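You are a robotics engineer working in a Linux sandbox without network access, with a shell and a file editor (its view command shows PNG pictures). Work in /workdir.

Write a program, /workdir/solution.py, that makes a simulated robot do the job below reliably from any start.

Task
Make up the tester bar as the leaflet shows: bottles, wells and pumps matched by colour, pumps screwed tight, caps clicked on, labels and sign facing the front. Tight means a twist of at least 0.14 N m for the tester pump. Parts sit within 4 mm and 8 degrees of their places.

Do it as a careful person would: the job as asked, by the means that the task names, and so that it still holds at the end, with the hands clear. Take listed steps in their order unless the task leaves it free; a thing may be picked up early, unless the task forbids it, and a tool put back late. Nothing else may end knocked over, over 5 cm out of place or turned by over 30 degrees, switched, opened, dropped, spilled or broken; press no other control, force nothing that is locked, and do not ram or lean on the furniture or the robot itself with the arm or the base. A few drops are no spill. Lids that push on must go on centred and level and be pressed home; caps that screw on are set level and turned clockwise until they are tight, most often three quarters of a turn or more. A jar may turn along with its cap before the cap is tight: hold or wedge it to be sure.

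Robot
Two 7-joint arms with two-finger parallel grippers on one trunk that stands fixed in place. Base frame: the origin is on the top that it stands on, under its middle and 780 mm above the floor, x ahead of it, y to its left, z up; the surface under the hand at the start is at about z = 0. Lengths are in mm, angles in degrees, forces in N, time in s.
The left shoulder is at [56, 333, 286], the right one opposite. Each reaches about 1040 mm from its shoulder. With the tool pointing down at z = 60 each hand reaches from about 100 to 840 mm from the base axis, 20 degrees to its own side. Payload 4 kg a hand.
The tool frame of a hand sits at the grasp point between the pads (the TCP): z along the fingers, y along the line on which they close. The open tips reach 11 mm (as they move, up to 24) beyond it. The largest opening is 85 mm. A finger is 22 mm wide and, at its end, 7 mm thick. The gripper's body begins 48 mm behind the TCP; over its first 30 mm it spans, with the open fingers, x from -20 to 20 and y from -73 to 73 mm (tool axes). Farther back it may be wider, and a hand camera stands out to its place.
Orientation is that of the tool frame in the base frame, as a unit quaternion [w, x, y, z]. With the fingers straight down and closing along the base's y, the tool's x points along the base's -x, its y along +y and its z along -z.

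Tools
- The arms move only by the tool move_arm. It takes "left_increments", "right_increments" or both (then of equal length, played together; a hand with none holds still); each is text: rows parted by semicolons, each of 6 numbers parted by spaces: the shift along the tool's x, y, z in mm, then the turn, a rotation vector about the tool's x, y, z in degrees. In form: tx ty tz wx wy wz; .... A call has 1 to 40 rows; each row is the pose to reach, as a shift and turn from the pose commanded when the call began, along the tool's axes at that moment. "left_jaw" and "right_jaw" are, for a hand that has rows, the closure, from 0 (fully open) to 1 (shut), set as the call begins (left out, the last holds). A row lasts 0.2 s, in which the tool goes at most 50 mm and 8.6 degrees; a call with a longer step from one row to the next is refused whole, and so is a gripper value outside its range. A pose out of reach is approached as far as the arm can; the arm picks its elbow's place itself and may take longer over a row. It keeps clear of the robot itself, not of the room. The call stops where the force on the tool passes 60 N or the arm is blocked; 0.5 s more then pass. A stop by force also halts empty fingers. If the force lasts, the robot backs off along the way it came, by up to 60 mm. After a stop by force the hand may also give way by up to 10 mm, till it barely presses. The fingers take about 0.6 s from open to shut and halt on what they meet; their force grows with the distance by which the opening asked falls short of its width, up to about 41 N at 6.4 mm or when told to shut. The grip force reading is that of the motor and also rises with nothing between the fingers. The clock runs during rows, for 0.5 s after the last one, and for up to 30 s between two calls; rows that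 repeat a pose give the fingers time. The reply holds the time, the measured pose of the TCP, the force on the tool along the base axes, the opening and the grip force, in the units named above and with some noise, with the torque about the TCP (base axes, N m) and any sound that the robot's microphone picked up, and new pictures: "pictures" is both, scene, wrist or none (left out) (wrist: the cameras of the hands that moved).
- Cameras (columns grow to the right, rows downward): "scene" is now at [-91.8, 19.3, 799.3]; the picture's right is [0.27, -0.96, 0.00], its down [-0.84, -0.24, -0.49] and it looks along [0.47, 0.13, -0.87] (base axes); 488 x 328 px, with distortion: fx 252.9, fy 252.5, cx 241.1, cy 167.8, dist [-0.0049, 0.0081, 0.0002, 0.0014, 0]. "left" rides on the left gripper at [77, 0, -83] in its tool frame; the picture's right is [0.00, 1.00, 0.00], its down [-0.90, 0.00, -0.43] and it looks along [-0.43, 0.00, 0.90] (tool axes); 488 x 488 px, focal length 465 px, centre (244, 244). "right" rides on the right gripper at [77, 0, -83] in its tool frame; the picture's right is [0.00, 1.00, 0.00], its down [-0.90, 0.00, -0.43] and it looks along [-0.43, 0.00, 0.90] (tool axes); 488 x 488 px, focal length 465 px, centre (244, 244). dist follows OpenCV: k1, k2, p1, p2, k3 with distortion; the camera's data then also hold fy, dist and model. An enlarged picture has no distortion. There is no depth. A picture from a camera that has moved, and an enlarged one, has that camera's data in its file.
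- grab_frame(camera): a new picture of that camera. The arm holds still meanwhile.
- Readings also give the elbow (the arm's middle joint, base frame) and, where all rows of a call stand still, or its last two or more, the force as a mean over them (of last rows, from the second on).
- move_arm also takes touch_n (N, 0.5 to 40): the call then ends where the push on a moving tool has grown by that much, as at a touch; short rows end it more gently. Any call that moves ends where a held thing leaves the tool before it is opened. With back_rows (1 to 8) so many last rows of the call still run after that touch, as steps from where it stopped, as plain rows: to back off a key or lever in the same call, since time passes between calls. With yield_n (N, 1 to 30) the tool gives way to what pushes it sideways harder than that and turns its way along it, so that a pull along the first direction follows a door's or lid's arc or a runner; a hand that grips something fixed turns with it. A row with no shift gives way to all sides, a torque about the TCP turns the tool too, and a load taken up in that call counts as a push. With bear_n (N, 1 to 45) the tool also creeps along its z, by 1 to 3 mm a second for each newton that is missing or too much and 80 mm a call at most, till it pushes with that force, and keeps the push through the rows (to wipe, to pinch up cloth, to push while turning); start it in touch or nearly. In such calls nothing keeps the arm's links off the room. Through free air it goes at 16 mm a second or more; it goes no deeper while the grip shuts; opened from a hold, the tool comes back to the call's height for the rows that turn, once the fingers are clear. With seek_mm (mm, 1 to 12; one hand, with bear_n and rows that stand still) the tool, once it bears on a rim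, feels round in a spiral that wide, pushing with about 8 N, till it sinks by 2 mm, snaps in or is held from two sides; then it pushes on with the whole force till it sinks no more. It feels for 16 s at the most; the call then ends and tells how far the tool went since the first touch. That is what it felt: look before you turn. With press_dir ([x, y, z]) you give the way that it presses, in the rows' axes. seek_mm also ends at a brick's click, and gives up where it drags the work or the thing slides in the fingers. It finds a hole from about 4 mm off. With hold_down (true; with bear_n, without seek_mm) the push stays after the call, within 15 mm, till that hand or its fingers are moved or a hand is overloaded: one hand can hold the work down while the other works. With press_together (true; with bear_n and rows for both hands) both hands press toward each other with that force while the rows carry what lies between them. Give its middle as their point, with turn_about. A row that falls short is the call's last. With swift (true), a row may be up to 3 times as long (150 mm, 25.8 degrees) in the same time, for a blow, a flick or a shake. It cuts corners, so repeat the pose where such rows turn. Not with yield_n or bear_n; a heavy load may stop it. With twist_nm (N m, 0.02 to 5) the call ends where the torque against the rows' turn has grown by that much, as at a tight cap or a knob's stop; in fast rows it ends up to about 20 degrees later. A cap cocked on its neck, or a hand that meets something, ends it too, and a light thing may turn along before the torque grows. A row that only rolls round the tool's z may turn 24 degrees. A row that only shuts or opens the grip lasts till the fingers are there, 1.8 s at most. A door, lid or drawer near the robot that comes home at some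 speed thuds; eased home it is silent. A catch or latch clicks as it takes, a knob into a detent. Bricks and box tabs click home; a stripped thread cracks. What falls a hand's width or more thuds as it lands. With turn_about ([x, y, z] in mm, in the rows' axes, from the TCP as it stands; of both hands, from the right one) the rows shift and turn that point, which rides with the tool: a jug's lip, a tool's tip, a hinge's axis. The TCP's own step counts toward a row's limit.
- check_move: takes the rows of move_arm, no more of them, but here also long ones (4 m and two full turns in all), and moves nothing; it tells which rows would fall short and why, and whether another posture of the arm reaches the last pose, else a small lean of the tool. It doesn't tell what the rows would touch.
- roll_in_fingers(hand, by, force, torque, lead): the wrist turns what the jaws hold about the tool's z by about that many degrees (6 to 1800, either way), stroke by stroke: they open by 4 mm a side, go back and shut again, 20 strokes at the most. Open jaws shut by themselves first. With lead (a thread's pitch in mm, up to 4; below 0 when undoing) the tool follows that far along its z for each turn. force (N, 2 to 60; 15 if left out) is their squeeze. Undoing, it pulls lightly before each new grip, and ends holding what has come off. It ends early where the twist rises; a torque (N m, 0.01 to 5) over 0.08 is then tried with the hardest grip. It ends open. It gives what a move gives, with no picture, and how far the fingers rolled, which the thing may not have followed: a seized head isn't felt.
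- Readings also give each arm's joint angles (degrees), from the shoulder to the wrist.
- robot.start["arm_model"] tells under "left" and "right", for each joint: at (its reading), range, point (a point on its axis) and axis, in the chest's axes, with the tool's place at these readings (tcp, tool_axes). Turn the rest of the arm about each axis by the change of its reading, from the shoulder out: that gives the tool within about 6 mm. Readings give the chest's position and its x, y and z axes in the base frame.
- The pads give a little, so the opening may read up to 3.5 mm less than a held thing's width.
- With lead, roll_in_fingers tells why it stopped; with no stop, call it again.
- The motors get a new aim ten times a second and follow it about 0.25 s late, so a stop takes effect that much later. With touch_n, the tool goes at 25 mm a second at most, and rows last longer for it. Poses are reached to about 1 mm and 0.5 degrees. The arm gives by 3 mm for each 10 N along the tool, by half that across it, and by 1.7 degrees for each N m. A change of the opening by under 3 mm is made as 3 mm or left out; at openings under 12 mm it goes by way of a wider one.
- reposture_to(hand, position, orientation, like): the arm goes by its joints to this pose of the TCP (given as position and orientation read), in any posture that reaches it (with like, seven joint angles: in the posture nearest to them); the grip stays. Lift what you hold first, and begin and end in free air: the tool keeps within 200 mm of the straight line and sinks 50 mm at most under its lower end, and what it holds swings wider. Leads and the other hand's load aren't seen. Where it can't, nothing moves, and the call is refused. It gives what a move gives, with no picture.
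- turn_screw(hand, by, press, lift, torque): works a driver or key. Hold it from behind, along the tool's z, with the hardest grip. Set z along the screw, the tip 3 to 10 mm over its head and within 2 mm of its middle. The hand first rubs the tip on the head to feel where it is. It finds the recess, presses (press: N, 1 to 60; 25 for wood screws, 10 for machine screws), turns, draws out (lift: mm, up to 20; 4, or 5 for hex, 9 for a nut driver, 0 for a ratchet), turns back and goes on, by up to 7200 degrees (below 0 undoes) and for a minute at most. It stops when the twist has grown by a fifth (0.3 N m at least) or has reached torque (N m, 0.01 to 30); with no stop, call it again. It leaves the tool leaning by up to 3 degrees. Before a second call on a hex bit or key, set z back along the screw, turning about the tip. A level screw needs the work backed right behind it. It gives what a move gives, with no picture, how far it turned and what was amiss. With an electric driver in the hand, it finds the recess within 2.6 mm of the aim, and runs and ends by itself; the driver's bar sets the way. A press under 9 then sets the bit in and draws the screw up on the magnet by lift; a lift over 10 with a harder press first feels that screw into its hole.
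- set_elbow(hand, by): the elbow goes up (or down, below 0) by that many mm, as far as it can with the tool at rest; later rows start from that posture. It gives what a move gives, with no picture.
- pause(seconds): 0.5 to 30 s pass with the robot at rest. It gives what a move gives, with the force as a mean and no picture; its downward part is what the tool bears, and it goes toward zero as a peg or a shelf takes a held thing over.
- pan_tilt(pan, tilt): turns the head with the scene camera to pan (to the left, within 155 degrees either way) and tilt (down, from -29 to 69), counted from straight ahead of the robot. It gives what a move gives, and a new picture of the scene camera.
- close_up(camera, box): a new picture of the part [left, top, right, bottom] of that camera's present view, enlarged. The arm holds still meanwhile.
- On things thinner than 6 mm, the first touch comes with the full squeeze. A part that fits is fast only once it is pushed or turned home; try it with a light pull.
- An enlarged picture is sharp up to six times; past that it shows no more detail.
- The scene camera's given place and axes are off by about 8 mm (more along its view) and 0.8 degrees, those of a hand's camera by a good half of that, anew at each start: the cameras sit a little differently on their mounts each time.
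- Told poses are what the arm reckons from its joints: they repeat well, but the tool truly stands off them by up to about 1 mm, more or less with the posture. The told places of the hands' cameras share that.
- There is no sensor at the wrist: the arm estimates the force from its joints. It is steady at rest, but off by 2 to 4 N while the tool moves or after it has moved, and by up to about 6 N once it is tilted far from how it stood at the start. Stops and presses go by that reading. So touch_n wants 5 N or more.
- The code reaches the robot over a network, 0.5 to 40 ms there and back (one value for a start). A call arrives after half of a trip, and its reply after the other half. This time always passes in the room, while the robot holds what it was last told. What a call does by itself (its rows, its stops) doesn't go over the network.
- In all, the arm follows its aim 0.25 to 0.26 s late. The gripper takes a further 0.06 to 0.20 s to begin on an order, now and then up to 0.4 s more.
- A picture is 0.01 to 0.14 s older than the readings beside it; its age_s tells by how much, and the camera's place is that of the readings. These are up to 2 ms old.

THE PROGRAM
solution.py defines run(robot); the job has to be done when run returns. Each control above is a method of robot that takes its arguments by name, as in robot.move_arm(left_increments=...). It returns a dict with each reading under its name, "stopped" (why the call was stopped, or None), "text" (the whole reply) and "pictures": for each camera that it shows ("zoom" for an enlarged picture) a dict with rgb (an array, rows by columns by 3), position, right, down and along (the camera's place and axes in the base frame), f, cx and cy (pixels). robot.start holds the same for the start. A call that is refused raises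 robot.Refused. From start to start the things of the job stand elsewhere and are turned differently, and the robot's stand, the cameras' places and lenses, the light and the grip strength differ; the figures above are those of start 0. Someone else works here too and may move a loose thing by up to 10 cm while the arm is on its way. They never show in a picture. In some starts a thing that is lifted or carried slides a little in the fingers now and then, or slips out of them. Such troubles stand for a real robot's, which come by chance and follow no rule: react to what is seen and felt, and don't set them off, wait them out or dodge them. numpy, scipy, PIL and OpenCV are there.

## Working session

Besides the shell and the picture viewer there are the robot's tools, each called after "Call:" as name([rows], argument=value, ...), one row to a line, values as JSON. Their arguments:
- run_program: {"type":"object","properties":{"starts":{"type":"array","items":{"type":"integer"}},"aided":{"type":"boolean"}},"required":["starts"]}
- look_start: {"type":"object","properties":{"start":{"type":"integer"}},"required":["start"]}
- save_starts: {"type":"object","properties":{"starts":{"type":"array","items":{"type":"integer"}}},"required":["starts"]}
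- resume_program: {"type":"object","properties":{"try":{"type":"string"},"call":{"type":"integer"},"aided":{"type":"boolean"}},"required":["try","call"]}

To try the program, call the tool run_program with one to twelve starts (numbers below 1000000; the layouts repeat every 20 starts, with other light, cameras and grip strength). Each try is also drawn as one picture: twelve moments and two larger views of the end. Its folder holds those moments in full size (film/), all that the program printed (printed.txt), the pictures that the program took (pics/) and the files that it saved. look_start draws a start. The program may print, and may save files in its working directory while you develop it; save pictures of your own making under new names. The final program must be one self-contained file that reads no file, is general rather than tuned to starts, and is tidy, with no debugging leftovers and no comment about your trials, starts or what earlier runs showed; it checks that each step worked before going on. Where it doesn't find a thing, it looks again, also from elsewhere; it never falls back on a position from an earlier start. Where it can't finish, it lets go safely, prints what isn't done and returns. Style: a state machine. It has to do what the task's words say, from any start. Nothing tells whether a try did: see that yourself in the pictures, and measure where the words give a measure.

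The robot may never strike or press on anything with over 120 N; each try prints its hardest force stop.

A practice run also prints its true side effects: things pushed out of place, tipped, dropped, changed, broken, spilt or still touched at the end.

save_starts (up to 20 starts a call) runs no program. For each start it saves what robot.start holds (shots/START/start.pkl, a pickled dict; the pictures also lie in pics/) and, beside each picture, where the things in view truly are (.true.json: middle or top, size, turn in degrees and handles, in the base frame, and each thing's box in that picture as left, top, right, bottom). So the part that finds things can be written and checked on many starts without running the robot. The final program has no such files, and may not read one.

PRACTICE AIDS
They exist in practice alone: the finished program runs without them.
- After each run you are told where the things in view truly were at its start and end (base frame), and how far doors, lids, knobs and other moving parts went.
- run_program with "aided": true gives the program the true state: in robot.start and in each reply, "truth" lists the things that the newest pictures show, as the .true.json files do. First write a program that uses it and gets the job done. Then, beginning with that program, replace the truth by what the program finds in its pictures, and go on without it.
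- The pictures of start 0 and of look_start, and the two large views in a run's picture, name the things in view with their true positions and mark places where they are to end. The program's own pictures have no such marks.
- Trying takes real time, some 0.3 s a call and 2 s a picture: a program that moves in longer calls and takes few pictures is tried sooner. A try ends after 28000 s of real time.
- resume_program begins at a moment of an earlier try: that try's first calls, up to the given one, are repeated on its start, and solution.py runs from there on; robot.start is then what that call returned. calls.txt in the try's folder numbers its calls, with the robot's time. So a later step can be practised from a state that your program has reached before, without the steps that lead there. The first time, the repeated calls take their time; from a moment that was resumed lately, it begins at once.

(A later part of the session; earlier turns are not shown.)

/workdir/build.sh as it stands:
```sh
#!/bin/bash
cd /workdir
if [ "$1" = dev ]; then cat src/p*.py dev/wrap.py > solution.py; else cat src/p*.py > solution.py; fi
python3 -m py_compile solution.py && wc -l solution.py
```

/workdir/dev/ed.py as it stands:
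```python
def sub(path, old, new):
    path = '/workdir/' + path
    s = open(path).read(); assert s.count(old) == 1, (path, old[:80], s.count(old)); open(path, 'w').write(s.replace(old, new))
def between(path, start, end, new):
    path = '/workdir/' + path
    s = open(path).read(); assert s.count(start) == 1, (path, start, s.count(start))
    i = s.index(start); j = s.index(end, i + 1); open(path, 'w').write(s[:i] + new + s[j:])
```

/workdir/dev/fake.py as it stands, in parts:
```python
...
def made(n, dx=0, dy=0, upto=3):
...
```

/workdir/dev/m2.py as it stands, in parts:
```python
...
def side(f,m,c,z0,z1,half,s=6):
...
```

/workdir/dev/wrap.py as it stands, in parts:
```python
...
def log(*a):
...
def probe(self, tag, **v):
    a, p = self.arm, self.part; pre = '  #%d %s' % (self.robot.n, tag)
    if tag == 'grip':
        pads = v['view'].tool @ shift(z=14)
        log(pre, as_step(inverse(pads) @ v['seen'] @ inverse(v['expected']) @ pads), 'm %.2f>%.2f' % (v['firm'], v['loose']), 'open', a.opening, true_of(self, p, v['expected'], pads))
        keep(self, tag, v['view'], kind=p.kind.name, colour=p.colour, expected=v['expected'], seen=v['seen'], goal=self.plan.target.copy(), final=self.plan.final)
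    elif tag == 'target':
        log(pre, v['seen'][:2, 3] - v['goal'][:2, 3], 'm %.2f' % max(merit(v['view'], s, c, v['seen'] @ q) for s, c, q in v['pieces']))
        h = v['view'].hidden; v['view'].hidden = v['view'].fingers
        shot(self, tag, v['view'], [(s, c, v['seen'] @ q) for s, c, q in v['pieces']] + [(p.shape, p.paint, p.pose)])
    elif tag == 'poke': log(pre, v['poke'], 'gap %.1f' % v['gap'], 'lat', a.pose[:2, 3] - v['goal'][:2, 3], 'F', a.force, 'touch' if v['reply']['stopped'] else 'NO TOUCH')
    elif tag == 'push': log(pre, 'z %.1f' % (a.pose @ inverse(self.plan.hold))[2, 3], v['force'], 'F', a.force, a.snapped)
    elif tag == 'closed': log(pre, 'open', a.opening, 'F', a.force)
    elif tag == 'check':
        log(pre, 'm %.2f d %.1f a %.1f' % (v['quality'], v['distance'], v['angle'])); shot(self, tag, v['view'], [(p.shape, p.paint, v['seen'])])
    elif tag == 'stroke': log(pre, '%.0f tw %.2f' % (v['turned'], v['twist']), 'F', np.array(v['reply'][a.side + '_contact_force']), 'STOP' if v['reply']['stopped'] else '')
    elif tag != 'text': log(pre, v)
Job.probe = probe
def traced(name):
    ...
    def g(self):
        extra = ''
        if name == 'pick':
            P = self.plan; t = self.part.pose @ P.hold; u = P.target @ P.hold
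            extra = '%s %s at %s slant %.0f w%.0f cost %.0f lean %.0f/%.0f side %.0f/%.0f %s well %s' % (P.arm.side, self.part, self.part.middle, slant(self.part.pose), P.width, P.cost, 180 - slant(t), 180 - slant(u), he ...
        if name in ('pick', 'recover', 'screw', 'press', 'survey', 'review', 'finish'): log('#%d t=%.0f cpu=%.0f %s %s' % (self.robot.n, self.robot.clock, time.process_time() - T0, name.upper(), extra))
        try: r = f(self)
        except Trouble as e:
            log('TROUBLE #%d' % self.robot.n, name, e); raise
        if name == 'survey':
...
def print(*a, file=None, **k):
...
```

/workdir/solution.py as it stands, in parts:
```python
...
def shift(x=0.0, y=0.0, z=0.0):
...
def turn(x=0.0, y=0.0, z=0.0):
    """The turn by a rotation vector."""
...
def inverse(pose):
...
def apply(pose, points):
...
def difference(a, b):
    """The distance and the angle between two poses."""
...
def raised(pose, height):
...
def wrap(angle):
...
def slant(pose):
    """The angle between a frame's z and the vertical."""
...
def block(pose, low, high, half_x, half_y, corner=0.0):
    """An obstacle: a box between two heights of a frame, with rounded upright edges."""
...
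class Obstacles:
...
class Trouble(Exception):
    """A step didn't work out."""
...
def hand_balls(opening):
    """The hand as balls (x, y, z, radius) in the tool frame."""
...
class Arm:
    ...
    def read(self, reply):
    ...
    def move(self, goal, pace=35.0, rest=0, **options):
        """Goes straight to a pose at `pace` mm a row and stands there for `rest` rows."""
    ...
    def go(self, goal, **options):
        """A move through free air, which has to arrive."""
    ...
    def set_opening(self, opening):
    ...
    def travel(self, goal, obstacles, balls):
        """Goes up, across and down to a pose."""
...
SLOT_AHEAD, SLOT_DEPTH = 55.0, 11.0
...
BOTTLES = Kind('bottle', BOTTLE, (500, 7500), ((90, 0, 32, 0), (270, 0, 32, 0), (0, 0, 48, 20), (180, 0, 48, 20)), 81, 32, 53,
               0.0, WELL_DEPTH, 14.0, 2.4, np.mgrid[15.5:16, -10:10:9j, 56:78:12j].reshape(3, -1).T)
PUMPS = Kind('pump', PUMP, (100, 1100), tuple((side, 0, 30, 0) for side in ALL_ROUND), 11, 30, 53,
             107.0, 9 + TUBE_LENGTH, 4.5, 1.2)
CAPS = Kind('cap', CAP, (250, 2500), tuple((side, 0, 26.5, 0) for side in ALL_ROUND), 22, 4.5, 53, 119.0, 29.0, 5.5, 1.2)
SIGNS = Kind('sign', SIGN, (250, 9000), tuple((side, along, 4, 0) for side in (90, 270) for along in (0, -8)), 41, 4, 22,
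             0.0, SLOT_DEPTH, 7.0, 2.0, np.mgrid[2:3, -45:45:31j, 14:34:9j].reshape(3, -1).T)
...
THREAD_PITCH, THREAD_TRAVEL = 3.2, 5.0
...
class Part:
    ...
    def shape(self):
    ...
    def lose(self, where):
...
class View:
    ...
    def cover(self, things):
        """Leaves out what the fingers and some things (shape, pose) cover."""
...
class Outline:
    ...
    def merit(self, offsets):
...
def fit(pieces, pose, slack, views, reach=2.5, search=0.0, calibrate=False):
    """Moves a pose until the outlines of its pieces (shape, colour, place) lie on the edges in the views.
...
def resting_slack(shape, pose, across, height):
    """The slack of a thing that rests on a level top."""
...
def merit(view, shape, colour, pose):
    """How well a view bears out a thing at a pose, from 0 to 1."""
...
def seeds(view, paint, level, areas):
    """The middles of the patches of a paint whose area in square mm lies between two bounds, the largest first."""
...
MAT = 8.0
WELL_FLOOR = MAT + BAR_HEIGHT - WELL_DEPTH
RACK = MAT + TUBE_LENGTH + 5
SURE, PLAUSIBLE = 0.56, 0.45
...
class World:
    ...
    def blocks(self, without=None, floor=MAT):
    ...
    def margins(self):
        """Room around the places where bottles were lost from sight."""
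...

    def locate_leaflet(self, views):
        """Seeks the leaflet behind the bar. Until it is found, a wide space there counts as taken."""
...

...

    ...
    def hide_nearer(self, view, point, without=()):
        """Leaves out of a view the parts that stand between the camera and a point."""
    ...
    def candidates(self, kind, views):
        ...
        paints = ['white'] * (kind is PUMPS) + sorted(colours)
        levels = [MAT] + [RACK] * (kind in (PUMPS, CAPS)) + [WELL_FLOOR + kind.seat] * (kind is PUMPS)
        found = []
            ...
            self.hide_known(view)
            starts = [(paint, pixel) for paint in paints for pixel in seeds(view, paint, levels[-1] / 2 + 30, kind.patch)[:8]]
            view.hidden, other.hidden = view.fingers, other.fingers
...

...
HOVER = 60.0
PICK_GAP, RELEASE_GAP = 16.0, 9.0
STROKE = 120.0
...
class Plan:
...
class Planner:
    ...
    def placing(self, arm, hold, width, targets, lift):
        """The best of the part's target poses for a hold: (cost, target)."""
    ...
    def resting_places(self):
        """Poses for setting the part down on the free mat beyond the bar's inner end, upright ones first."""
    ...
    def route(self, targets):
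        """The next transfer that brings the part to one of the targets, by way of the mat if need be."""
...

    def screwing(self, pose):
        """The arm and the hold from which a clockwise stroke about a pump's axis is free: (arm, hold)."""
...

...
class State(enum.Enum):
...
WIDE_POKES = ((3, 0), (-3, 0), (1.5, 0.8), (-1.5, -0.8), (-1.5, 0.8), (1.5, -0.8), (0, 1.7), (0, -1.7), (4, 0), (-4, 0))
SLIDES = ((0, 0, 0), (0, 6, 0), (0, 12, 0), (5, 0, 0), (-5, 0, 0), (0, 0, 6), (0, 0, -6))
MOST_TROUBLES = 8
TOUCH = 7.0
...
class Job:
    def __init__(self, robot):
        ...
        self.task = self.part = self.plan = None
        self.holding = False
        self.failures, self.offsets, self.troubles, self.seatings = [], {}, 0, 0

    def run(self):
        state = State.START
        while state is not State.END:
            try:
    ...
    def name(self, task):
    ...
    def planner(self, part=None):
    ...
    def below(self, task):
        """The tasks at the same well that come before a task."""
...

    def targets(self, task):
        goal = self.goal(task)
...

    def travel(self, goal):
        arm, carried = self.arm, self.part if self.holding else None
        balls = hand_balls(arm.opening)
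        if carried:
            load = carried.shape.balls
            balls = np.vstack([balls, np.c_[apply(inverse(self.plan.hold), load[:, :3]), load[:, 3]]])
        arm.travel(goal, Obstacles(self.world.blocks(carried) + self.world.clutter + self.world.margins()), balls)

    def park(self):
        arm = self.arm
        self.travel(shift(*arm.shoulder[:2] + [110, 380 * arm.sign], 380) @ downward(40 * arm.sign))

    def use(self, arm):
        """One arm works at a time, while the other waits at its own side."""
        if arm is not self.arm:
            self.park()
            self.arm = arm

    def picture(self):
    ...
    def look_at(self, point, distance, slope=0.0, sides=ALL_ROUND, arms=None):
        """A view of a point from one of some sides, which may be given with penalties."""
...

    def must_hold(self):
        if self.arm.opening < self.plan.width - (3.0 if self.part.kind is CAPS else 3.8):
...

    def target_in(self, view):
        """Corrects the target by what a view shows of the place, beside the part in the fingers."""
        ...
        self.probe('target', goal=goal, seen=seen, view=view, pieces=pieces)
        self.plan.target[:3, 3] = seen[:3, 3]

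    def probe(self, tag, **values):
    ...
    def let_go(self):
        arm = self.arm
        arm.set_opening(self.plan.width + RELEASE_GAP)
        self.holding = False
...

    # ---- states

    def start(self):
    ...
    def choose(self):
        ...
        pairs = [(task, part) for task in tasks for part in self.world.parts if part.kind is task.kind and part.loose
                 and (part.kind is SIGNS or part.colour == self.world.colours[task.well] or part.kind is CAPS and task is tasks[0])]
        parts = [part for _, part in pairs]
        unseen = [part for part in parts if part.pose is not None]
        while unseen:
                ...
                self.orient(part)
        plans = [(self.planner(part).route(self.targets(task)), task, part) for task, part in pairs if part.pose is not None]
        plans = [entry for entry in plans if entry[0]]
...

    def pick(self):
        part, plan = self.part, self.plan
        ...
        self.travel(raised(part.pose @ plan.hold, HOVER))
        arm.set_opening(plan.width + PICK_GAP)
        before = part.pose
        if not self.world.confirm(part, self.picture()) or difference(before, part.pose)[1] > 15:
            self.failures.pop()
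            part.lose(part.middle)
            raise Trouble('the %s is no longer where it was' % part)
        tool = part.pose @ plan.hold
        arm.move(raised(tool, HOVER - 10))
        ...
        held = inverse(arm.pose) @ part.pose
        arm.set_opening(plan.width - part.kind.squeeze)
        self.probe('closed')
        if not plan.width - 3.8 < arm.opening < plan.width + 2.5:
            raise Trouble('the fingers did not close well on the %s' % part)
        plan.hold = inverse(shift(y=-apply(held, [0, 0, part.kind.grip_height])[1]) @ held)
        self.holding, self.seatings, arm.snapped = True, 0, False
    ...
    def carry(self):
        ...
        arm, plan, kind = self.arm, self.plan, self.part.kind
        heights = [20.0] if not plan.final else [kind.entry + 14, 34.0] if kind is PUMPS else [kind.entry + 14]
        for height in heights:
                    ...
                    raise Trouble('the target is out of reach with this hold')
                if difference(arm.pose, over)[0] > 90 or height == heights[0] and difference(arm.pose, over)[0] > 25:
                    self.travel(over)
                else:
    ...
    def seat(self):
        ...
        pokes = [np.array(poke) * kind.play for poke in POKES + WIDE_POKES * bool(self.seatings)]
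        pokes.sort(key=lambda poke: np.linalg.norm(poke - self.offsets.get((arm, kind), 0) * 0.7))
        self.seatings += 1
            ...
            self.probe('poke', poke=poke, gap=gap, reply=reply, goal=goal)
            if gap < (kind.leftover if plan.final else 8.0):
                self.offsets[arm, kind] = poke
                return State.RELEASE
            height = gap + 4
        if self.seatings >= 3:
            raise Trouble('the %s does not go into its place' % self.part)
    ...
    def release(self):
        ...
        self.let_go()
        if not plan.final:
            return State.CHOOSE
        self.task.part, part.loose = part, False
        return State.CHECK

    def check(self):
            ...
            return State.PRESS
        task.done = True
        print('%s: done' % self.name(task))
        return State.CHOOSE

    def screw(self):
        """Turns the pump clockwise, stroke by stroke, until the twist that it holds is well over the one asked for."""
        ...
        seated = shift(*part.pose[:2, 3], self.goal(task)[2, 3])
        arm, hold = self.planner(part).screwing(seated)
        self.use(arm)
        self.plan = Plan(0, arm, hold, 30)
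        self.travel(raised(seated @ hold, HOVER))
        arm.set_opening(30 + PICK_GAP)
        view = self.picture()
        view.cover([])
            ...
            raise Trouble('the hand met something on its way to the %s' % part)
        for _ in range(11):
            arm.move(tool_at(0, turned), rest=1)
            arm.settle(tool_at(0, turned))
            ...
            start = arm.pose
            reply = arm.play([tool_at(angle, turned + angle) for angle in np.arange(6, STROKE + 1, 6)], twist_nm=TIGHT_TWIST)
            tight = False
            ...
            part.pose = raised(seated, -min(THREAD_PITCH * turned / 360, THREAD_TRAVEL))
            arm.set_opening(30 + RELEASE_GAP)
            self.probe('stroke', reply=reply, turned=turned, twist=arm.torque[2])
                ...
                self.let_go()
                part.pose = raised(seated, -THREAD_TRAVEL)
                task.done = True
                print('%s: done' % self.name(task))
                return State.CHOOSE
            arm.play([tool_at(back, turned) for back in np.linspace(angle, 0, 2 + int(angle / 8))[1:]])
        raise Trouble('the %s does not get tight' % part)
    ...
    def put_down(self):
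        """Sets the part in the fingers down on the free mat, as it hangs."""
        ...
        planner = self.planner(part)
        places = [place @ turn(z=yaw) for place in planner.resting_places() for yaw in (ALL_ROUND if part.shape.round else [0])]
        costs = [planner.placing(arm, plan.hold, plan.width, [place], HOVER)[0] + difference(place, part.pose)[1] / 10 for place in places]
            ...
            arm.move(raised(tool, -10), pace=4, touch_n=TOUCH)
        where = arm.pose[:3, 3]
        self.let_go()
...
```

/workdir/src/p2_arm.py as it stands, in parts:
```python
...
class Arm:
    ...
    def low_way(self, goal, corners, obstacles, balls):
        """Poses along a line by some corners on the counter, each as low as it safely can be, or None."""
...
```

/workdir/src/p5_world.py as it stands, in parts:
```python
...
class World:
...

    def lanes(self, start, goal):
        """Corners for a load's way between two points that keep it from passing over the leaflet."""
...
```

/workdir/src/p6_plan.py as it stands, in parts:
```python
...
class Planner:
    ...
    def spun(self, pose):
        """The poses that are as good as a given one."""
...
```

```bash
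cd /workdir && python3 - <<'E'
exec(open('dev/ed.py').read())
A, S, W, P, J = ('src/%s.py' % n for n in ('p2_arm', 'p3_shapes', 'p5_world', 'p6_plan', 'p7_job'))
between(W, "    def lanes(self", "    def locate_leaflet", '''    def lane(self, start, goal, ahead):
        """Corners for a load's way between two points that runs `ahead` of the wells and keeps off the leaflet."""
        legs, sides = [], []
        for depth, along, _ in apply(inverse(self.bar), [start, goal]):
            sides.append(int(np.sign(along) * (abs(along) > 195)))
            legs.append([(-20, 230 * sides[-1])] * bool(sides[-1] and depth < -20) + [(ahead, np.clip(along, -190, 190))])
        return [apply(self.bar, [*corner, 0])[:2] for corner in legs[0] + legs[1][::-1] if sides[0] != sides[1]]

''')
sub(W, "levels = [MAT] + [RACK] * (kind in (PUMPS, CAPS)) + [WELL_FLOOR + kind.seat] * (kind is PUMPS)", "levels = [MAT, WELL_FLOOR + kind.seat] + [RACK] * (kind in (PUMPS, CAPS))")
sub(W, "seeds(view, paint, levels[-1] / 2 + 30, kind.patch)", "seeds(view, paint, 90 if kind in (PUMPS, CAPS) else 35, kind.patch)")
between(J, "SLIDES = ", "MOST_TROUBLES", "")
between(J, "    def targets(self, task):", "    def park", '''    def travel(self, goal):
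        """Moves the hand to a pose; with a load it goes slowly and stays low over the counter."""
        arm, world, carried = self.arm, self.world, self.part if self.holding else None
        obstacles, balls = Obstacles(world.blocks(carried) + world.clutter + world.margins()), hand_balls(arm.opening)
        if carried:
            load = carried.shape.balls
            balls = np.vstack([balls, np.c_[apply(inverse(self.plan.hold), load[:, :3]), load[:, 3] + 3]])
            for ahead in (0,) if carried.kind is BOTTLES else (SLOT_AHEAD, 0):
                way = arm.low_way(goal, world.lane(arm.pose[:3, 3], goal[:3, 3], ahead), obstacles, balls)
                if way:
                    self.probe('way', ahead=ahead, top=round(max(pose[2, 3] for pose in way)))
                    arm.go(way[0], pace=25)
                    arm.go(*way, pace=25)
                    arm.go(goal, goal, pace=20)
                    return
        arm.travel(goal, obstacles, balls)

''')
between(J, "    def must_hold(self):", "    def target_in", '''    def in_fingers(self):
        return self.arm.opening > self.part.kind.shut_to + 2

    def must_hold(self):
        if not self.in_fingers():
            raise Trouble('the %s is not in the fingers' % self.part)

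    def grip_in(self, view):
        """Corrects the hold by what a view shows of the part in the fingers. Tells whether it had slid."""
        part, pads = self.part, view.tool @ shift(z=14)
        expected = view.tool @ inverse(self.plan.hold)
        view.cover([])

        def judged(slide, slack, reach):
            pose = fit(part.pieces, raised(expected, -slide), slack, [view], reach)
            return merit(view, part.shape, part.paint, pose), pose

        firm, near = judged(0, (pads, (0.5, 0.2, 0.4, 0.1, 0.3, 0.5)), 1.5)
        slack = (pads, (2, 0.2, 2, 0.1, 3 * (part.kind is PUMPS), 0)) if part.shape.round else (np.eye(4), (0, 0, 2, 0, 0, 0))
        loose, far = max((judged(slide, slack, 2.5) for slide in range(0, 30, 4)), key=lambda entry: entry[0])
        slid = loose > firm + (0.05 if self.seatings else 0.1)
        part.pose = far if slid else near if part.shape.round else expected
        self.probe('grip', expected=expected, seen=part.pose, view=view, firm=firm, loose=loose)
        self.plan.hold = inverse(part.pose) @ view.tool
        return slid

''')
sub(J, """        self.plan.target[:3, 3] = seen[:3, 3]
""", """        if max(merit(view, shape, paint, seen @ place) for shape, paint, place in pieces) > PLAUSIBLE:
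            self.plan.target[:3, 3] = seen[:3, 3]
""")
sub(J, "arm.set_opening(self.plan.width + RELEASE_GAP)", "arm.set_opening(self.plan.grip.width + RELEASE_GAP)")
between(J, "        plans = [(self.planner(part).route", "    def pick", '''        pairs = [(task, part) for task, part in pairs if part.pose is not None]
        for task, part in pairs:
            if self.in_place(task, part.pose):
                self.task, self.part = task, part
                return self.adopt()
        best = None
        for stops in range(3):
            for task, part in pairs:
                plan = self.planner(part).route(self.goal(task), stops) if part.kind is not CAPS or task is tasks[0] else None
                if plan and (best is None or plan.cost < best.cost):
                    best, self.task, self.part = plan, task, part
            if best and best.cost < 50 * (stops + 1):
                break
        if best is None:
            for task in tasks:
                task.troubles += 2
            raise Trouble('no %s can be got for its place' % self.task.kind.name)
        self.plan = best
        return State.PICK

''')
sub(J, """                 and (part.kind is SIGNS or part.colour == self.world.colours[task.well] or part.kind is CAPS and task is tasks[0])]
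        parts = [part for _, part in pairs]
""", """                 and (part.kind in (CAPS, SIGNS) or part.colour == self.world.colours[task.well])]
        parts = list(dict.fromkeys(part for _, part in pairs))
""")
sub(J, "arm.set_opening(plan.width + PICK_GAP)", "arm.set_opening(plan.grip.width + PICK_GAP)")
sub(J, """        arm.set_opening(plan.width - part.kind.squeeze)
        self.probe('closed')
        if not plan.width - 3.8 < arm.opening < plan.width + 2.5:""", """        arm.set_opening(part.kind.shut_to)
        self.probe('closed')
        if not plan.grip.width - 3.8 < arm.opening < plan.grip.width + 2.5:""")
sub(J, "[0, 0, part.kind.grip_height])[1])", "[0, plan.grip.along, plan.grip.height])[1])")
sub(J, "heights = [20.0] if not plan.final else [kind.entry + 14, 34.0] if kind is PUMPS else [kind.entry + 14]",
       "heights = [kind.entry * plan.final + 28] + [34.0] * (kind is PUMPS and plan.final)")
sub(J, """                if difference(arm.pose, over)[0] > 90 or height == heights[0] and difference(arm.pose, over)[0] > 25:
                    self.travel(over)""", """                if np.linalg.norm((arm.pose - over)[:2, 3]) > 20 or difference(arm.pose, over)[1] > 12:
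                    self.travel(over)""")
sub(J, """            if gap < (kind.leftover if plan.final else 8.0):
                self.offsets[arm, kind] = poke
                return State.RELEASE""", """            if not plan.final:
                return State.RELEASE
            if gap < kind.leftover:
                self.offsets[arm, kind] = poke
                return State.RELEASE""")
sub(J, "        pokes.sort(key=lambda poke: np.linalg.norm(poke - self.offsets.get((arm, kind), 0) * 0.7))", "        pokes.sort(key=lambda poke: np.linalg.norm(poke - 0.7 * plan.final * self.offsets.get((arm, kind), 0)))")
sub(J, "if self.seatings >= 3:", "if self.seatings >= (3 if kind is PUMPS else 2):")
between(J, "        if not plan.final:\n            return State.CHOOSE\n        self.task.part", "    def screw", '''        return State.CHECK if plan.final else State.CHOOSE

    def check(self):
        """Looks whether the part stands in its place, once the fingers are off it; in doubt also from elsewhere."""
        task, part, placed = self.task, self.part, self.part.pose
        tips = (0, 16, -16) if part.kind is SIGNS else (0,)
        for slope in (None, 0, 25):
            view = self.picture() if slope is None else self.look_at(part.middle, 300, slope)
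            self.world.hide_nearer(view, part.middle, [part] + [other.part for other in self.below(task)])
            frame, spreads = resting_slack(part.shape, placed, 2, 0)
            guesses = [fit(part.pieces, placed @ turn(y=tip), (frame, np.add(spreads, [0, 0, 0, 0, 2 * (part.kind is SIGNS), 0])),
                           [view], 2.0, 4.0) for tip in tips]
            quality, seen = max(((merit(view, part.shape, part.paint, guess), guess) for guess in guesses), key=lambda entry: entry[0])
            self.probe('check', seen=seen, view=view, quality=quality, distance=difference(self.goal(task), seen)[0], angle=difference(self.goal(task), seen)[1])
            if quality > PLAUSIBLE and self.in_place(task, seen):
                part.pose = seen
                return self.adopt()
        if quality > PLAUSIBLE:
            part.pose = seen
        else:
            part.lose(part.middle)
        raise Trouble('the %s is not in its place' % part)

''')
sub(J, "    # ---- states\n", '''    def in_place(self, task, pose):
        distance, angle = difference(self.goal(task), pose)
        return distance < 5.5 and (slant(pose) if task.kind.shape.round else angle) < 6

    def adopt(self):
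        """Counts the part as being in its place, and tells what is left to do with it."""
        self.task.part, self.part.loose = self.part, False
        if self.part.kind is PUMPS:
            return State.SCREW
        return State.PRESS if self.part.kind is CAPS and not self.arm.snapped else self.complete()

    def complete(self):
        self.task.done, self.arm.snapped = True, False
        print('%s: done' % self.name(self.task))
        return State.CHOOSE

    # ---- states
''')
sub(J, """        arm, hold = self.planner(part).screwing(seated)
        self.use(arm)
        self.plan = Plan(0, arm, hold, 30)
        self.travel(raised(seated @ hold, HOVER))
        arm.set_opening(30 + PICK_GAP)
""", """        self.plan, stroke = self.planner(part).screwing(seated)
        arm, hold, width = self.plan.arm, self.plan.hold, self.plan.grip.width
        self.use(arm)
        self.failures.append((arm, seated @ hold))
        self.travel(raised(seated @ hold, HOVER))
        arm.set_opening(width + PICK_GAP)
""")
sub(J, "        for _ in range(11):\n", "        for _ in range(int(1320 / stroke)):\n")
sub(J, "np.arange(6, STROKE + 1, 6)", "np.arange(6, stroke + 1, 6)")
sub(J, "arm.set_opening(30 + RELEASE_GAP)", "arm.set_opening(width + RELEASE_GAP)")
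sub(J, """                part.pose = raised(seated, -THREAD_TRAVEL)
                task.done = True
                print('%s: done' % self.name(task))
                return State.CHOOSE
""", """                self.failures.pop()
                part.pose = raised(seated, -THREAD_TRAVEL)
                return self.complete()
""")
sub(J, """        task.done = True
        print('%s: done' % self.name(task))
        return State.CHOOSE

    def recover""", """        return self.complete()

    def recover""")
sub(J, """            self.holding = False
            if arm.opening > self.plan.width - 3.0:
                self.holding = True
                self.put_down()
            else:
                part.lose(arm.pose[:3, 3])""", """            arm.set_opening(part.kind.shut_to)
            self.holding = self.in_fingers()
            if self.holding:
                self.put_down()
            else:
                part.lose(arm.pose[:3, 3])""")
between(J, "        places = [place @ turn(z=yaw) for place in planner", "        where = arm.pose", '''        places = [(difference(pose, part.pose)[1] / 10, pose) for place in planner.resting_places() for pose in planner.spun(place)]
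        _, place = planner.placing(plan, places, HOVER)
        if place is not None:
            self.travel(raised(place @ plan.hold, 35))
            arm.move(raised(place @ plan.hold, -10), pace=4, touch_n=TOUCH)
''')
sub('dev/wrap.py', "slant(self.part.pose), P.width, P.cost", "slant(self.part.pose), P.grip.width + P.grip.height / 100, P.cost")
sub('dev/wrap.py', "w%.0f cost", "w%.2f cost")
sub('dev/wrap.py', "    elif tag != 'text': log(pre, v)", "    elif tag != 'text': log(pre, *v.values())")
E
./build.sh dev; python3 -m pyflakes solution.py 2>/dev/null | head
cat > dev/p6.py <<'E'
exec(open('/workdir/dev/fake.py').read())
def kit(job, dx, dy):
    w = job.world
    for p, (x, y, yaw) in zip(w.parts[:4], ((335, 615, -82), (413, 610, -104), (340, 525, -70), (415, 522, -96))):
        if p.loose: p.pose = shift(x + dx, y + dy, 8) @ turn(z=yaw - 90)
    for p, (x, y) in zip(w.parts[4:8], ((440, -171), (370, -171), (440, -241), (370, -241))):
        w.rack.append(block(shift(x + dx, y + dy), 0, RACK, 38, 38))
        if p.loose: p.pose = shift(x + dx, y + dy, RACK)
    for p, (x, y) in zip(w.parts[8:12], ((217, -168), (217, -240), (281, -168), (281, -240))):
        if p.loose: p.pose = shift(x + dx, y + dy, 8)
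    w.parts[12].pose = shift(245 + dx, 575 + dy, 8) @ turn(z=180)
def way_of(job, part, plan):
    arm = plan.arm; w = job.world; arm.pose = raised(part.pose @ plan.hold, 20)
    goal = raised(plan.target @ plan.hold, part.kind.entry * plan.final + 28)
    ob = Obstacles(w.blocks(part) + w.margins()); load = part.shape.balls
    balls = np.vstack([hand_balls(plan.grip.width), np.c_[apply(inverse(plan.hold), load[:, :3]), load[:, 3] + 3]])
    for ahead in (0,) if part.kind is BOTTLES else (55, 0):
        way = arm.low_way(goal, w.lane(arm.pose[:3, 3], goal[:3, 3], ahead), ob, balls)
        if way: return 'a%d ' % ahead + ' '.join('%.0f' % (p @ inverse(plan.hold))[2, 3] for p in way[::4])
if __name__ == '__main__':
  for dx, dy in ((0, 0), (-50, 0), (-50, -50))[int(sys.argv[1]):int(sys.argv[2])]:
    job = made(0, dx, dy, 0); kit(job, dx, dy); w = job.world; print(dx, dy)
    while not all(t.done for t in job.tasks):
        t0 = time.time(); kind = [t for t in job.tasks if not t.done][0].kind; best = None
        pairs = [(t, w.parts[k]) for k, t in enumerate(job.tasks) if t.kind is kind and not t.done]
        for stops in range(3):
            for t, p in pairs:
                plan = job.planner(p).route(job.goal(t), stops)
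                if plan and (best is None or plan.cost < best[0].cost): best = plan, t, p
            if best and best[0].cost < 50 * (stops + 1): break
        plan, t, p = best; job.arm = plan.arm
        print(' ', p, plan.arm.side[0], 'h%d' % plan.grip.height, 'c%.0f' % plan.cost, 'lean %.0f' % (180 - slant(plan.target @ plan.hold)), '' if plan.final else 'STAGE', way_of(job, p, plan), end=' ')
        p.pose = plan.target
        if plan.final:
            t.done, t.part, p.loose = True, p, False
            if kind is PUMPS: sp, st = job.planner(p).screwing(p.pose); job.arm = sp.arm; print('screw', sp.arm.side[0], st, 'c%.0f' % sp.cost, end=' '); p.pose = raised(p.pose, -5)
        print('%.0fs' % (time.time() - t0))
E
python3 dev/p6.py 0 1 > /tmp/o1 2>&1 & python3 dev/p6.py 1 3 > /tmp/o2 2>&1; wait; cat /tmp/o1 /tmp/o2
```

```text
1898 solution.py
0 0
  brown bottle l h65 c11 lean 15  a0 121 151 121 81 0s
  yellow bottle l h65 c11 lean 0  a0 31 141 171 171 81 0s
  green bottle l h65 c9 lean 8  a0 31 101 141 171 171 171 171 0s
  orange bottle l h65 c14 lean 22  a0 32 42 72 172 172 0s
  green pump l h11 c3 lean 0  a55 205 255 215 125 125 145 253 screw l 120.0 c0 0s
  orange pump l h11 c5 lean 0  a55 205 205 125 125 145 155 155 253 screw l 120.0 c3 0s
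  brown pump l h11 c4 lean 0  a0 205 205 125 125 285 285 285 285 screw l 120.0 c3 0s
  yellow pump l h11 c5 lean 8  a55 203 213 213 123 123 143 183 243 screw l 120.0 c3 0s
  blue cap l h19 c2 lean 0  a55 67 77 57 37 97 137 200 0s
  blue cap l h19 c2 lean 0  a55 67 77 57 37 147 177 167 197 0s
  blue cap l h19 c2 lean 0  a0 37 37 37 37 197 207 207 207 207 200 0s
  blue cap l h19 c2 lean 0  a55 37 37 37 47 137 167 200 0s
  red sign l h28 c33 lean 0 STAGE a0 38 198 208 208 208 208 208 118 1s
  red sign r h41 c23 lean 0  a55 35 35 205 205 205 155 0s
-50 0
  brown bottle l h65 c15 lean 30  a0 113 143 123 78 0s
  green bottle l h81 c23 lean 0  None 0s
  yellow bottle l h65 c11 lean 15  None 0s
  orange bottle l h81 c27 lean 30  None 0s
  green pump l h11 c4 lean 0  a55 205 255 215 125 125 145 253 screw l 120.0 c1 1s
  yellow pump l h11 c7 lean 8  a0 203 263 253 123 123 283 293 screw l 120.0 c8 1s
  brown pump l h11 c7 lean 8  a0 203 203 123 123 283 293 293 253 screw l 120.0 c10 1s
  orange pump l h11 c9 lean 15  a0 201 200 120 120 290 290 291 screw r 120.0 c11 0s
  blue cap r h19 c9 lean 15  a0 33 43 43 183 203 203 202 200 1s
  blue cap r h19 c10 lean 8  a0 35 35 35 55 195 205 200 0s
  blue cap l h19 c10 lean 0  a55 37 37 37 37 67 137 200 0s
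  blue cap l h19 c6 lean 8  a0 35 35 35 35 195 205 205 200 0s
  red sign l h28 c42 lean 0 STAGE None 1s
  red sign r h41 c31 lean 8  None 1s
-50 -50
  green bottle l h65 c16 lean 8  None 0s
  yellow bottle l h65 c6 lean 8  None 0s
  brown bottle l h65 c20 lean 45  a0 55 65 75 78 0s
  orange bottle l h65 c15 lean 22  None 0s
  green pump l h11 c4 lean 0  a55 205 255 215 125 125 145 253 screw l 120.0 c0 1s
  yellow pump l h11 c6 lean 8  a55 203 253 253 123 123 143 173 243 screw l 120.0 c4 0s
  orange pump l h11 c7 lean 8  a0 203 203 123 123 293 293 293 screw l 120.0 c10 1s
  brown pump l h11 c8 lean 15  a0 201 200 120 120 280 290 290 290 screw l 120.0 c13 1s
  blue cap l h19 c2 lean 0  a55 47 77 77 37 37 37 67 137 200 0s
  blue cap l h19 c3 lean 0  a0 37 37 37 137 207 207 0s
  blue cap l h19 c6 lean 8  a0 35 35 35 195 205 205 205 200 0s
  blue cap l h19 c6 lean 8  a0 35 35 35 35 195 205 205 200 0s
  red sign l h28 c37 lean 8 STAGE None 1s
  red sign r h41 c23 lean 0  None 1s
```

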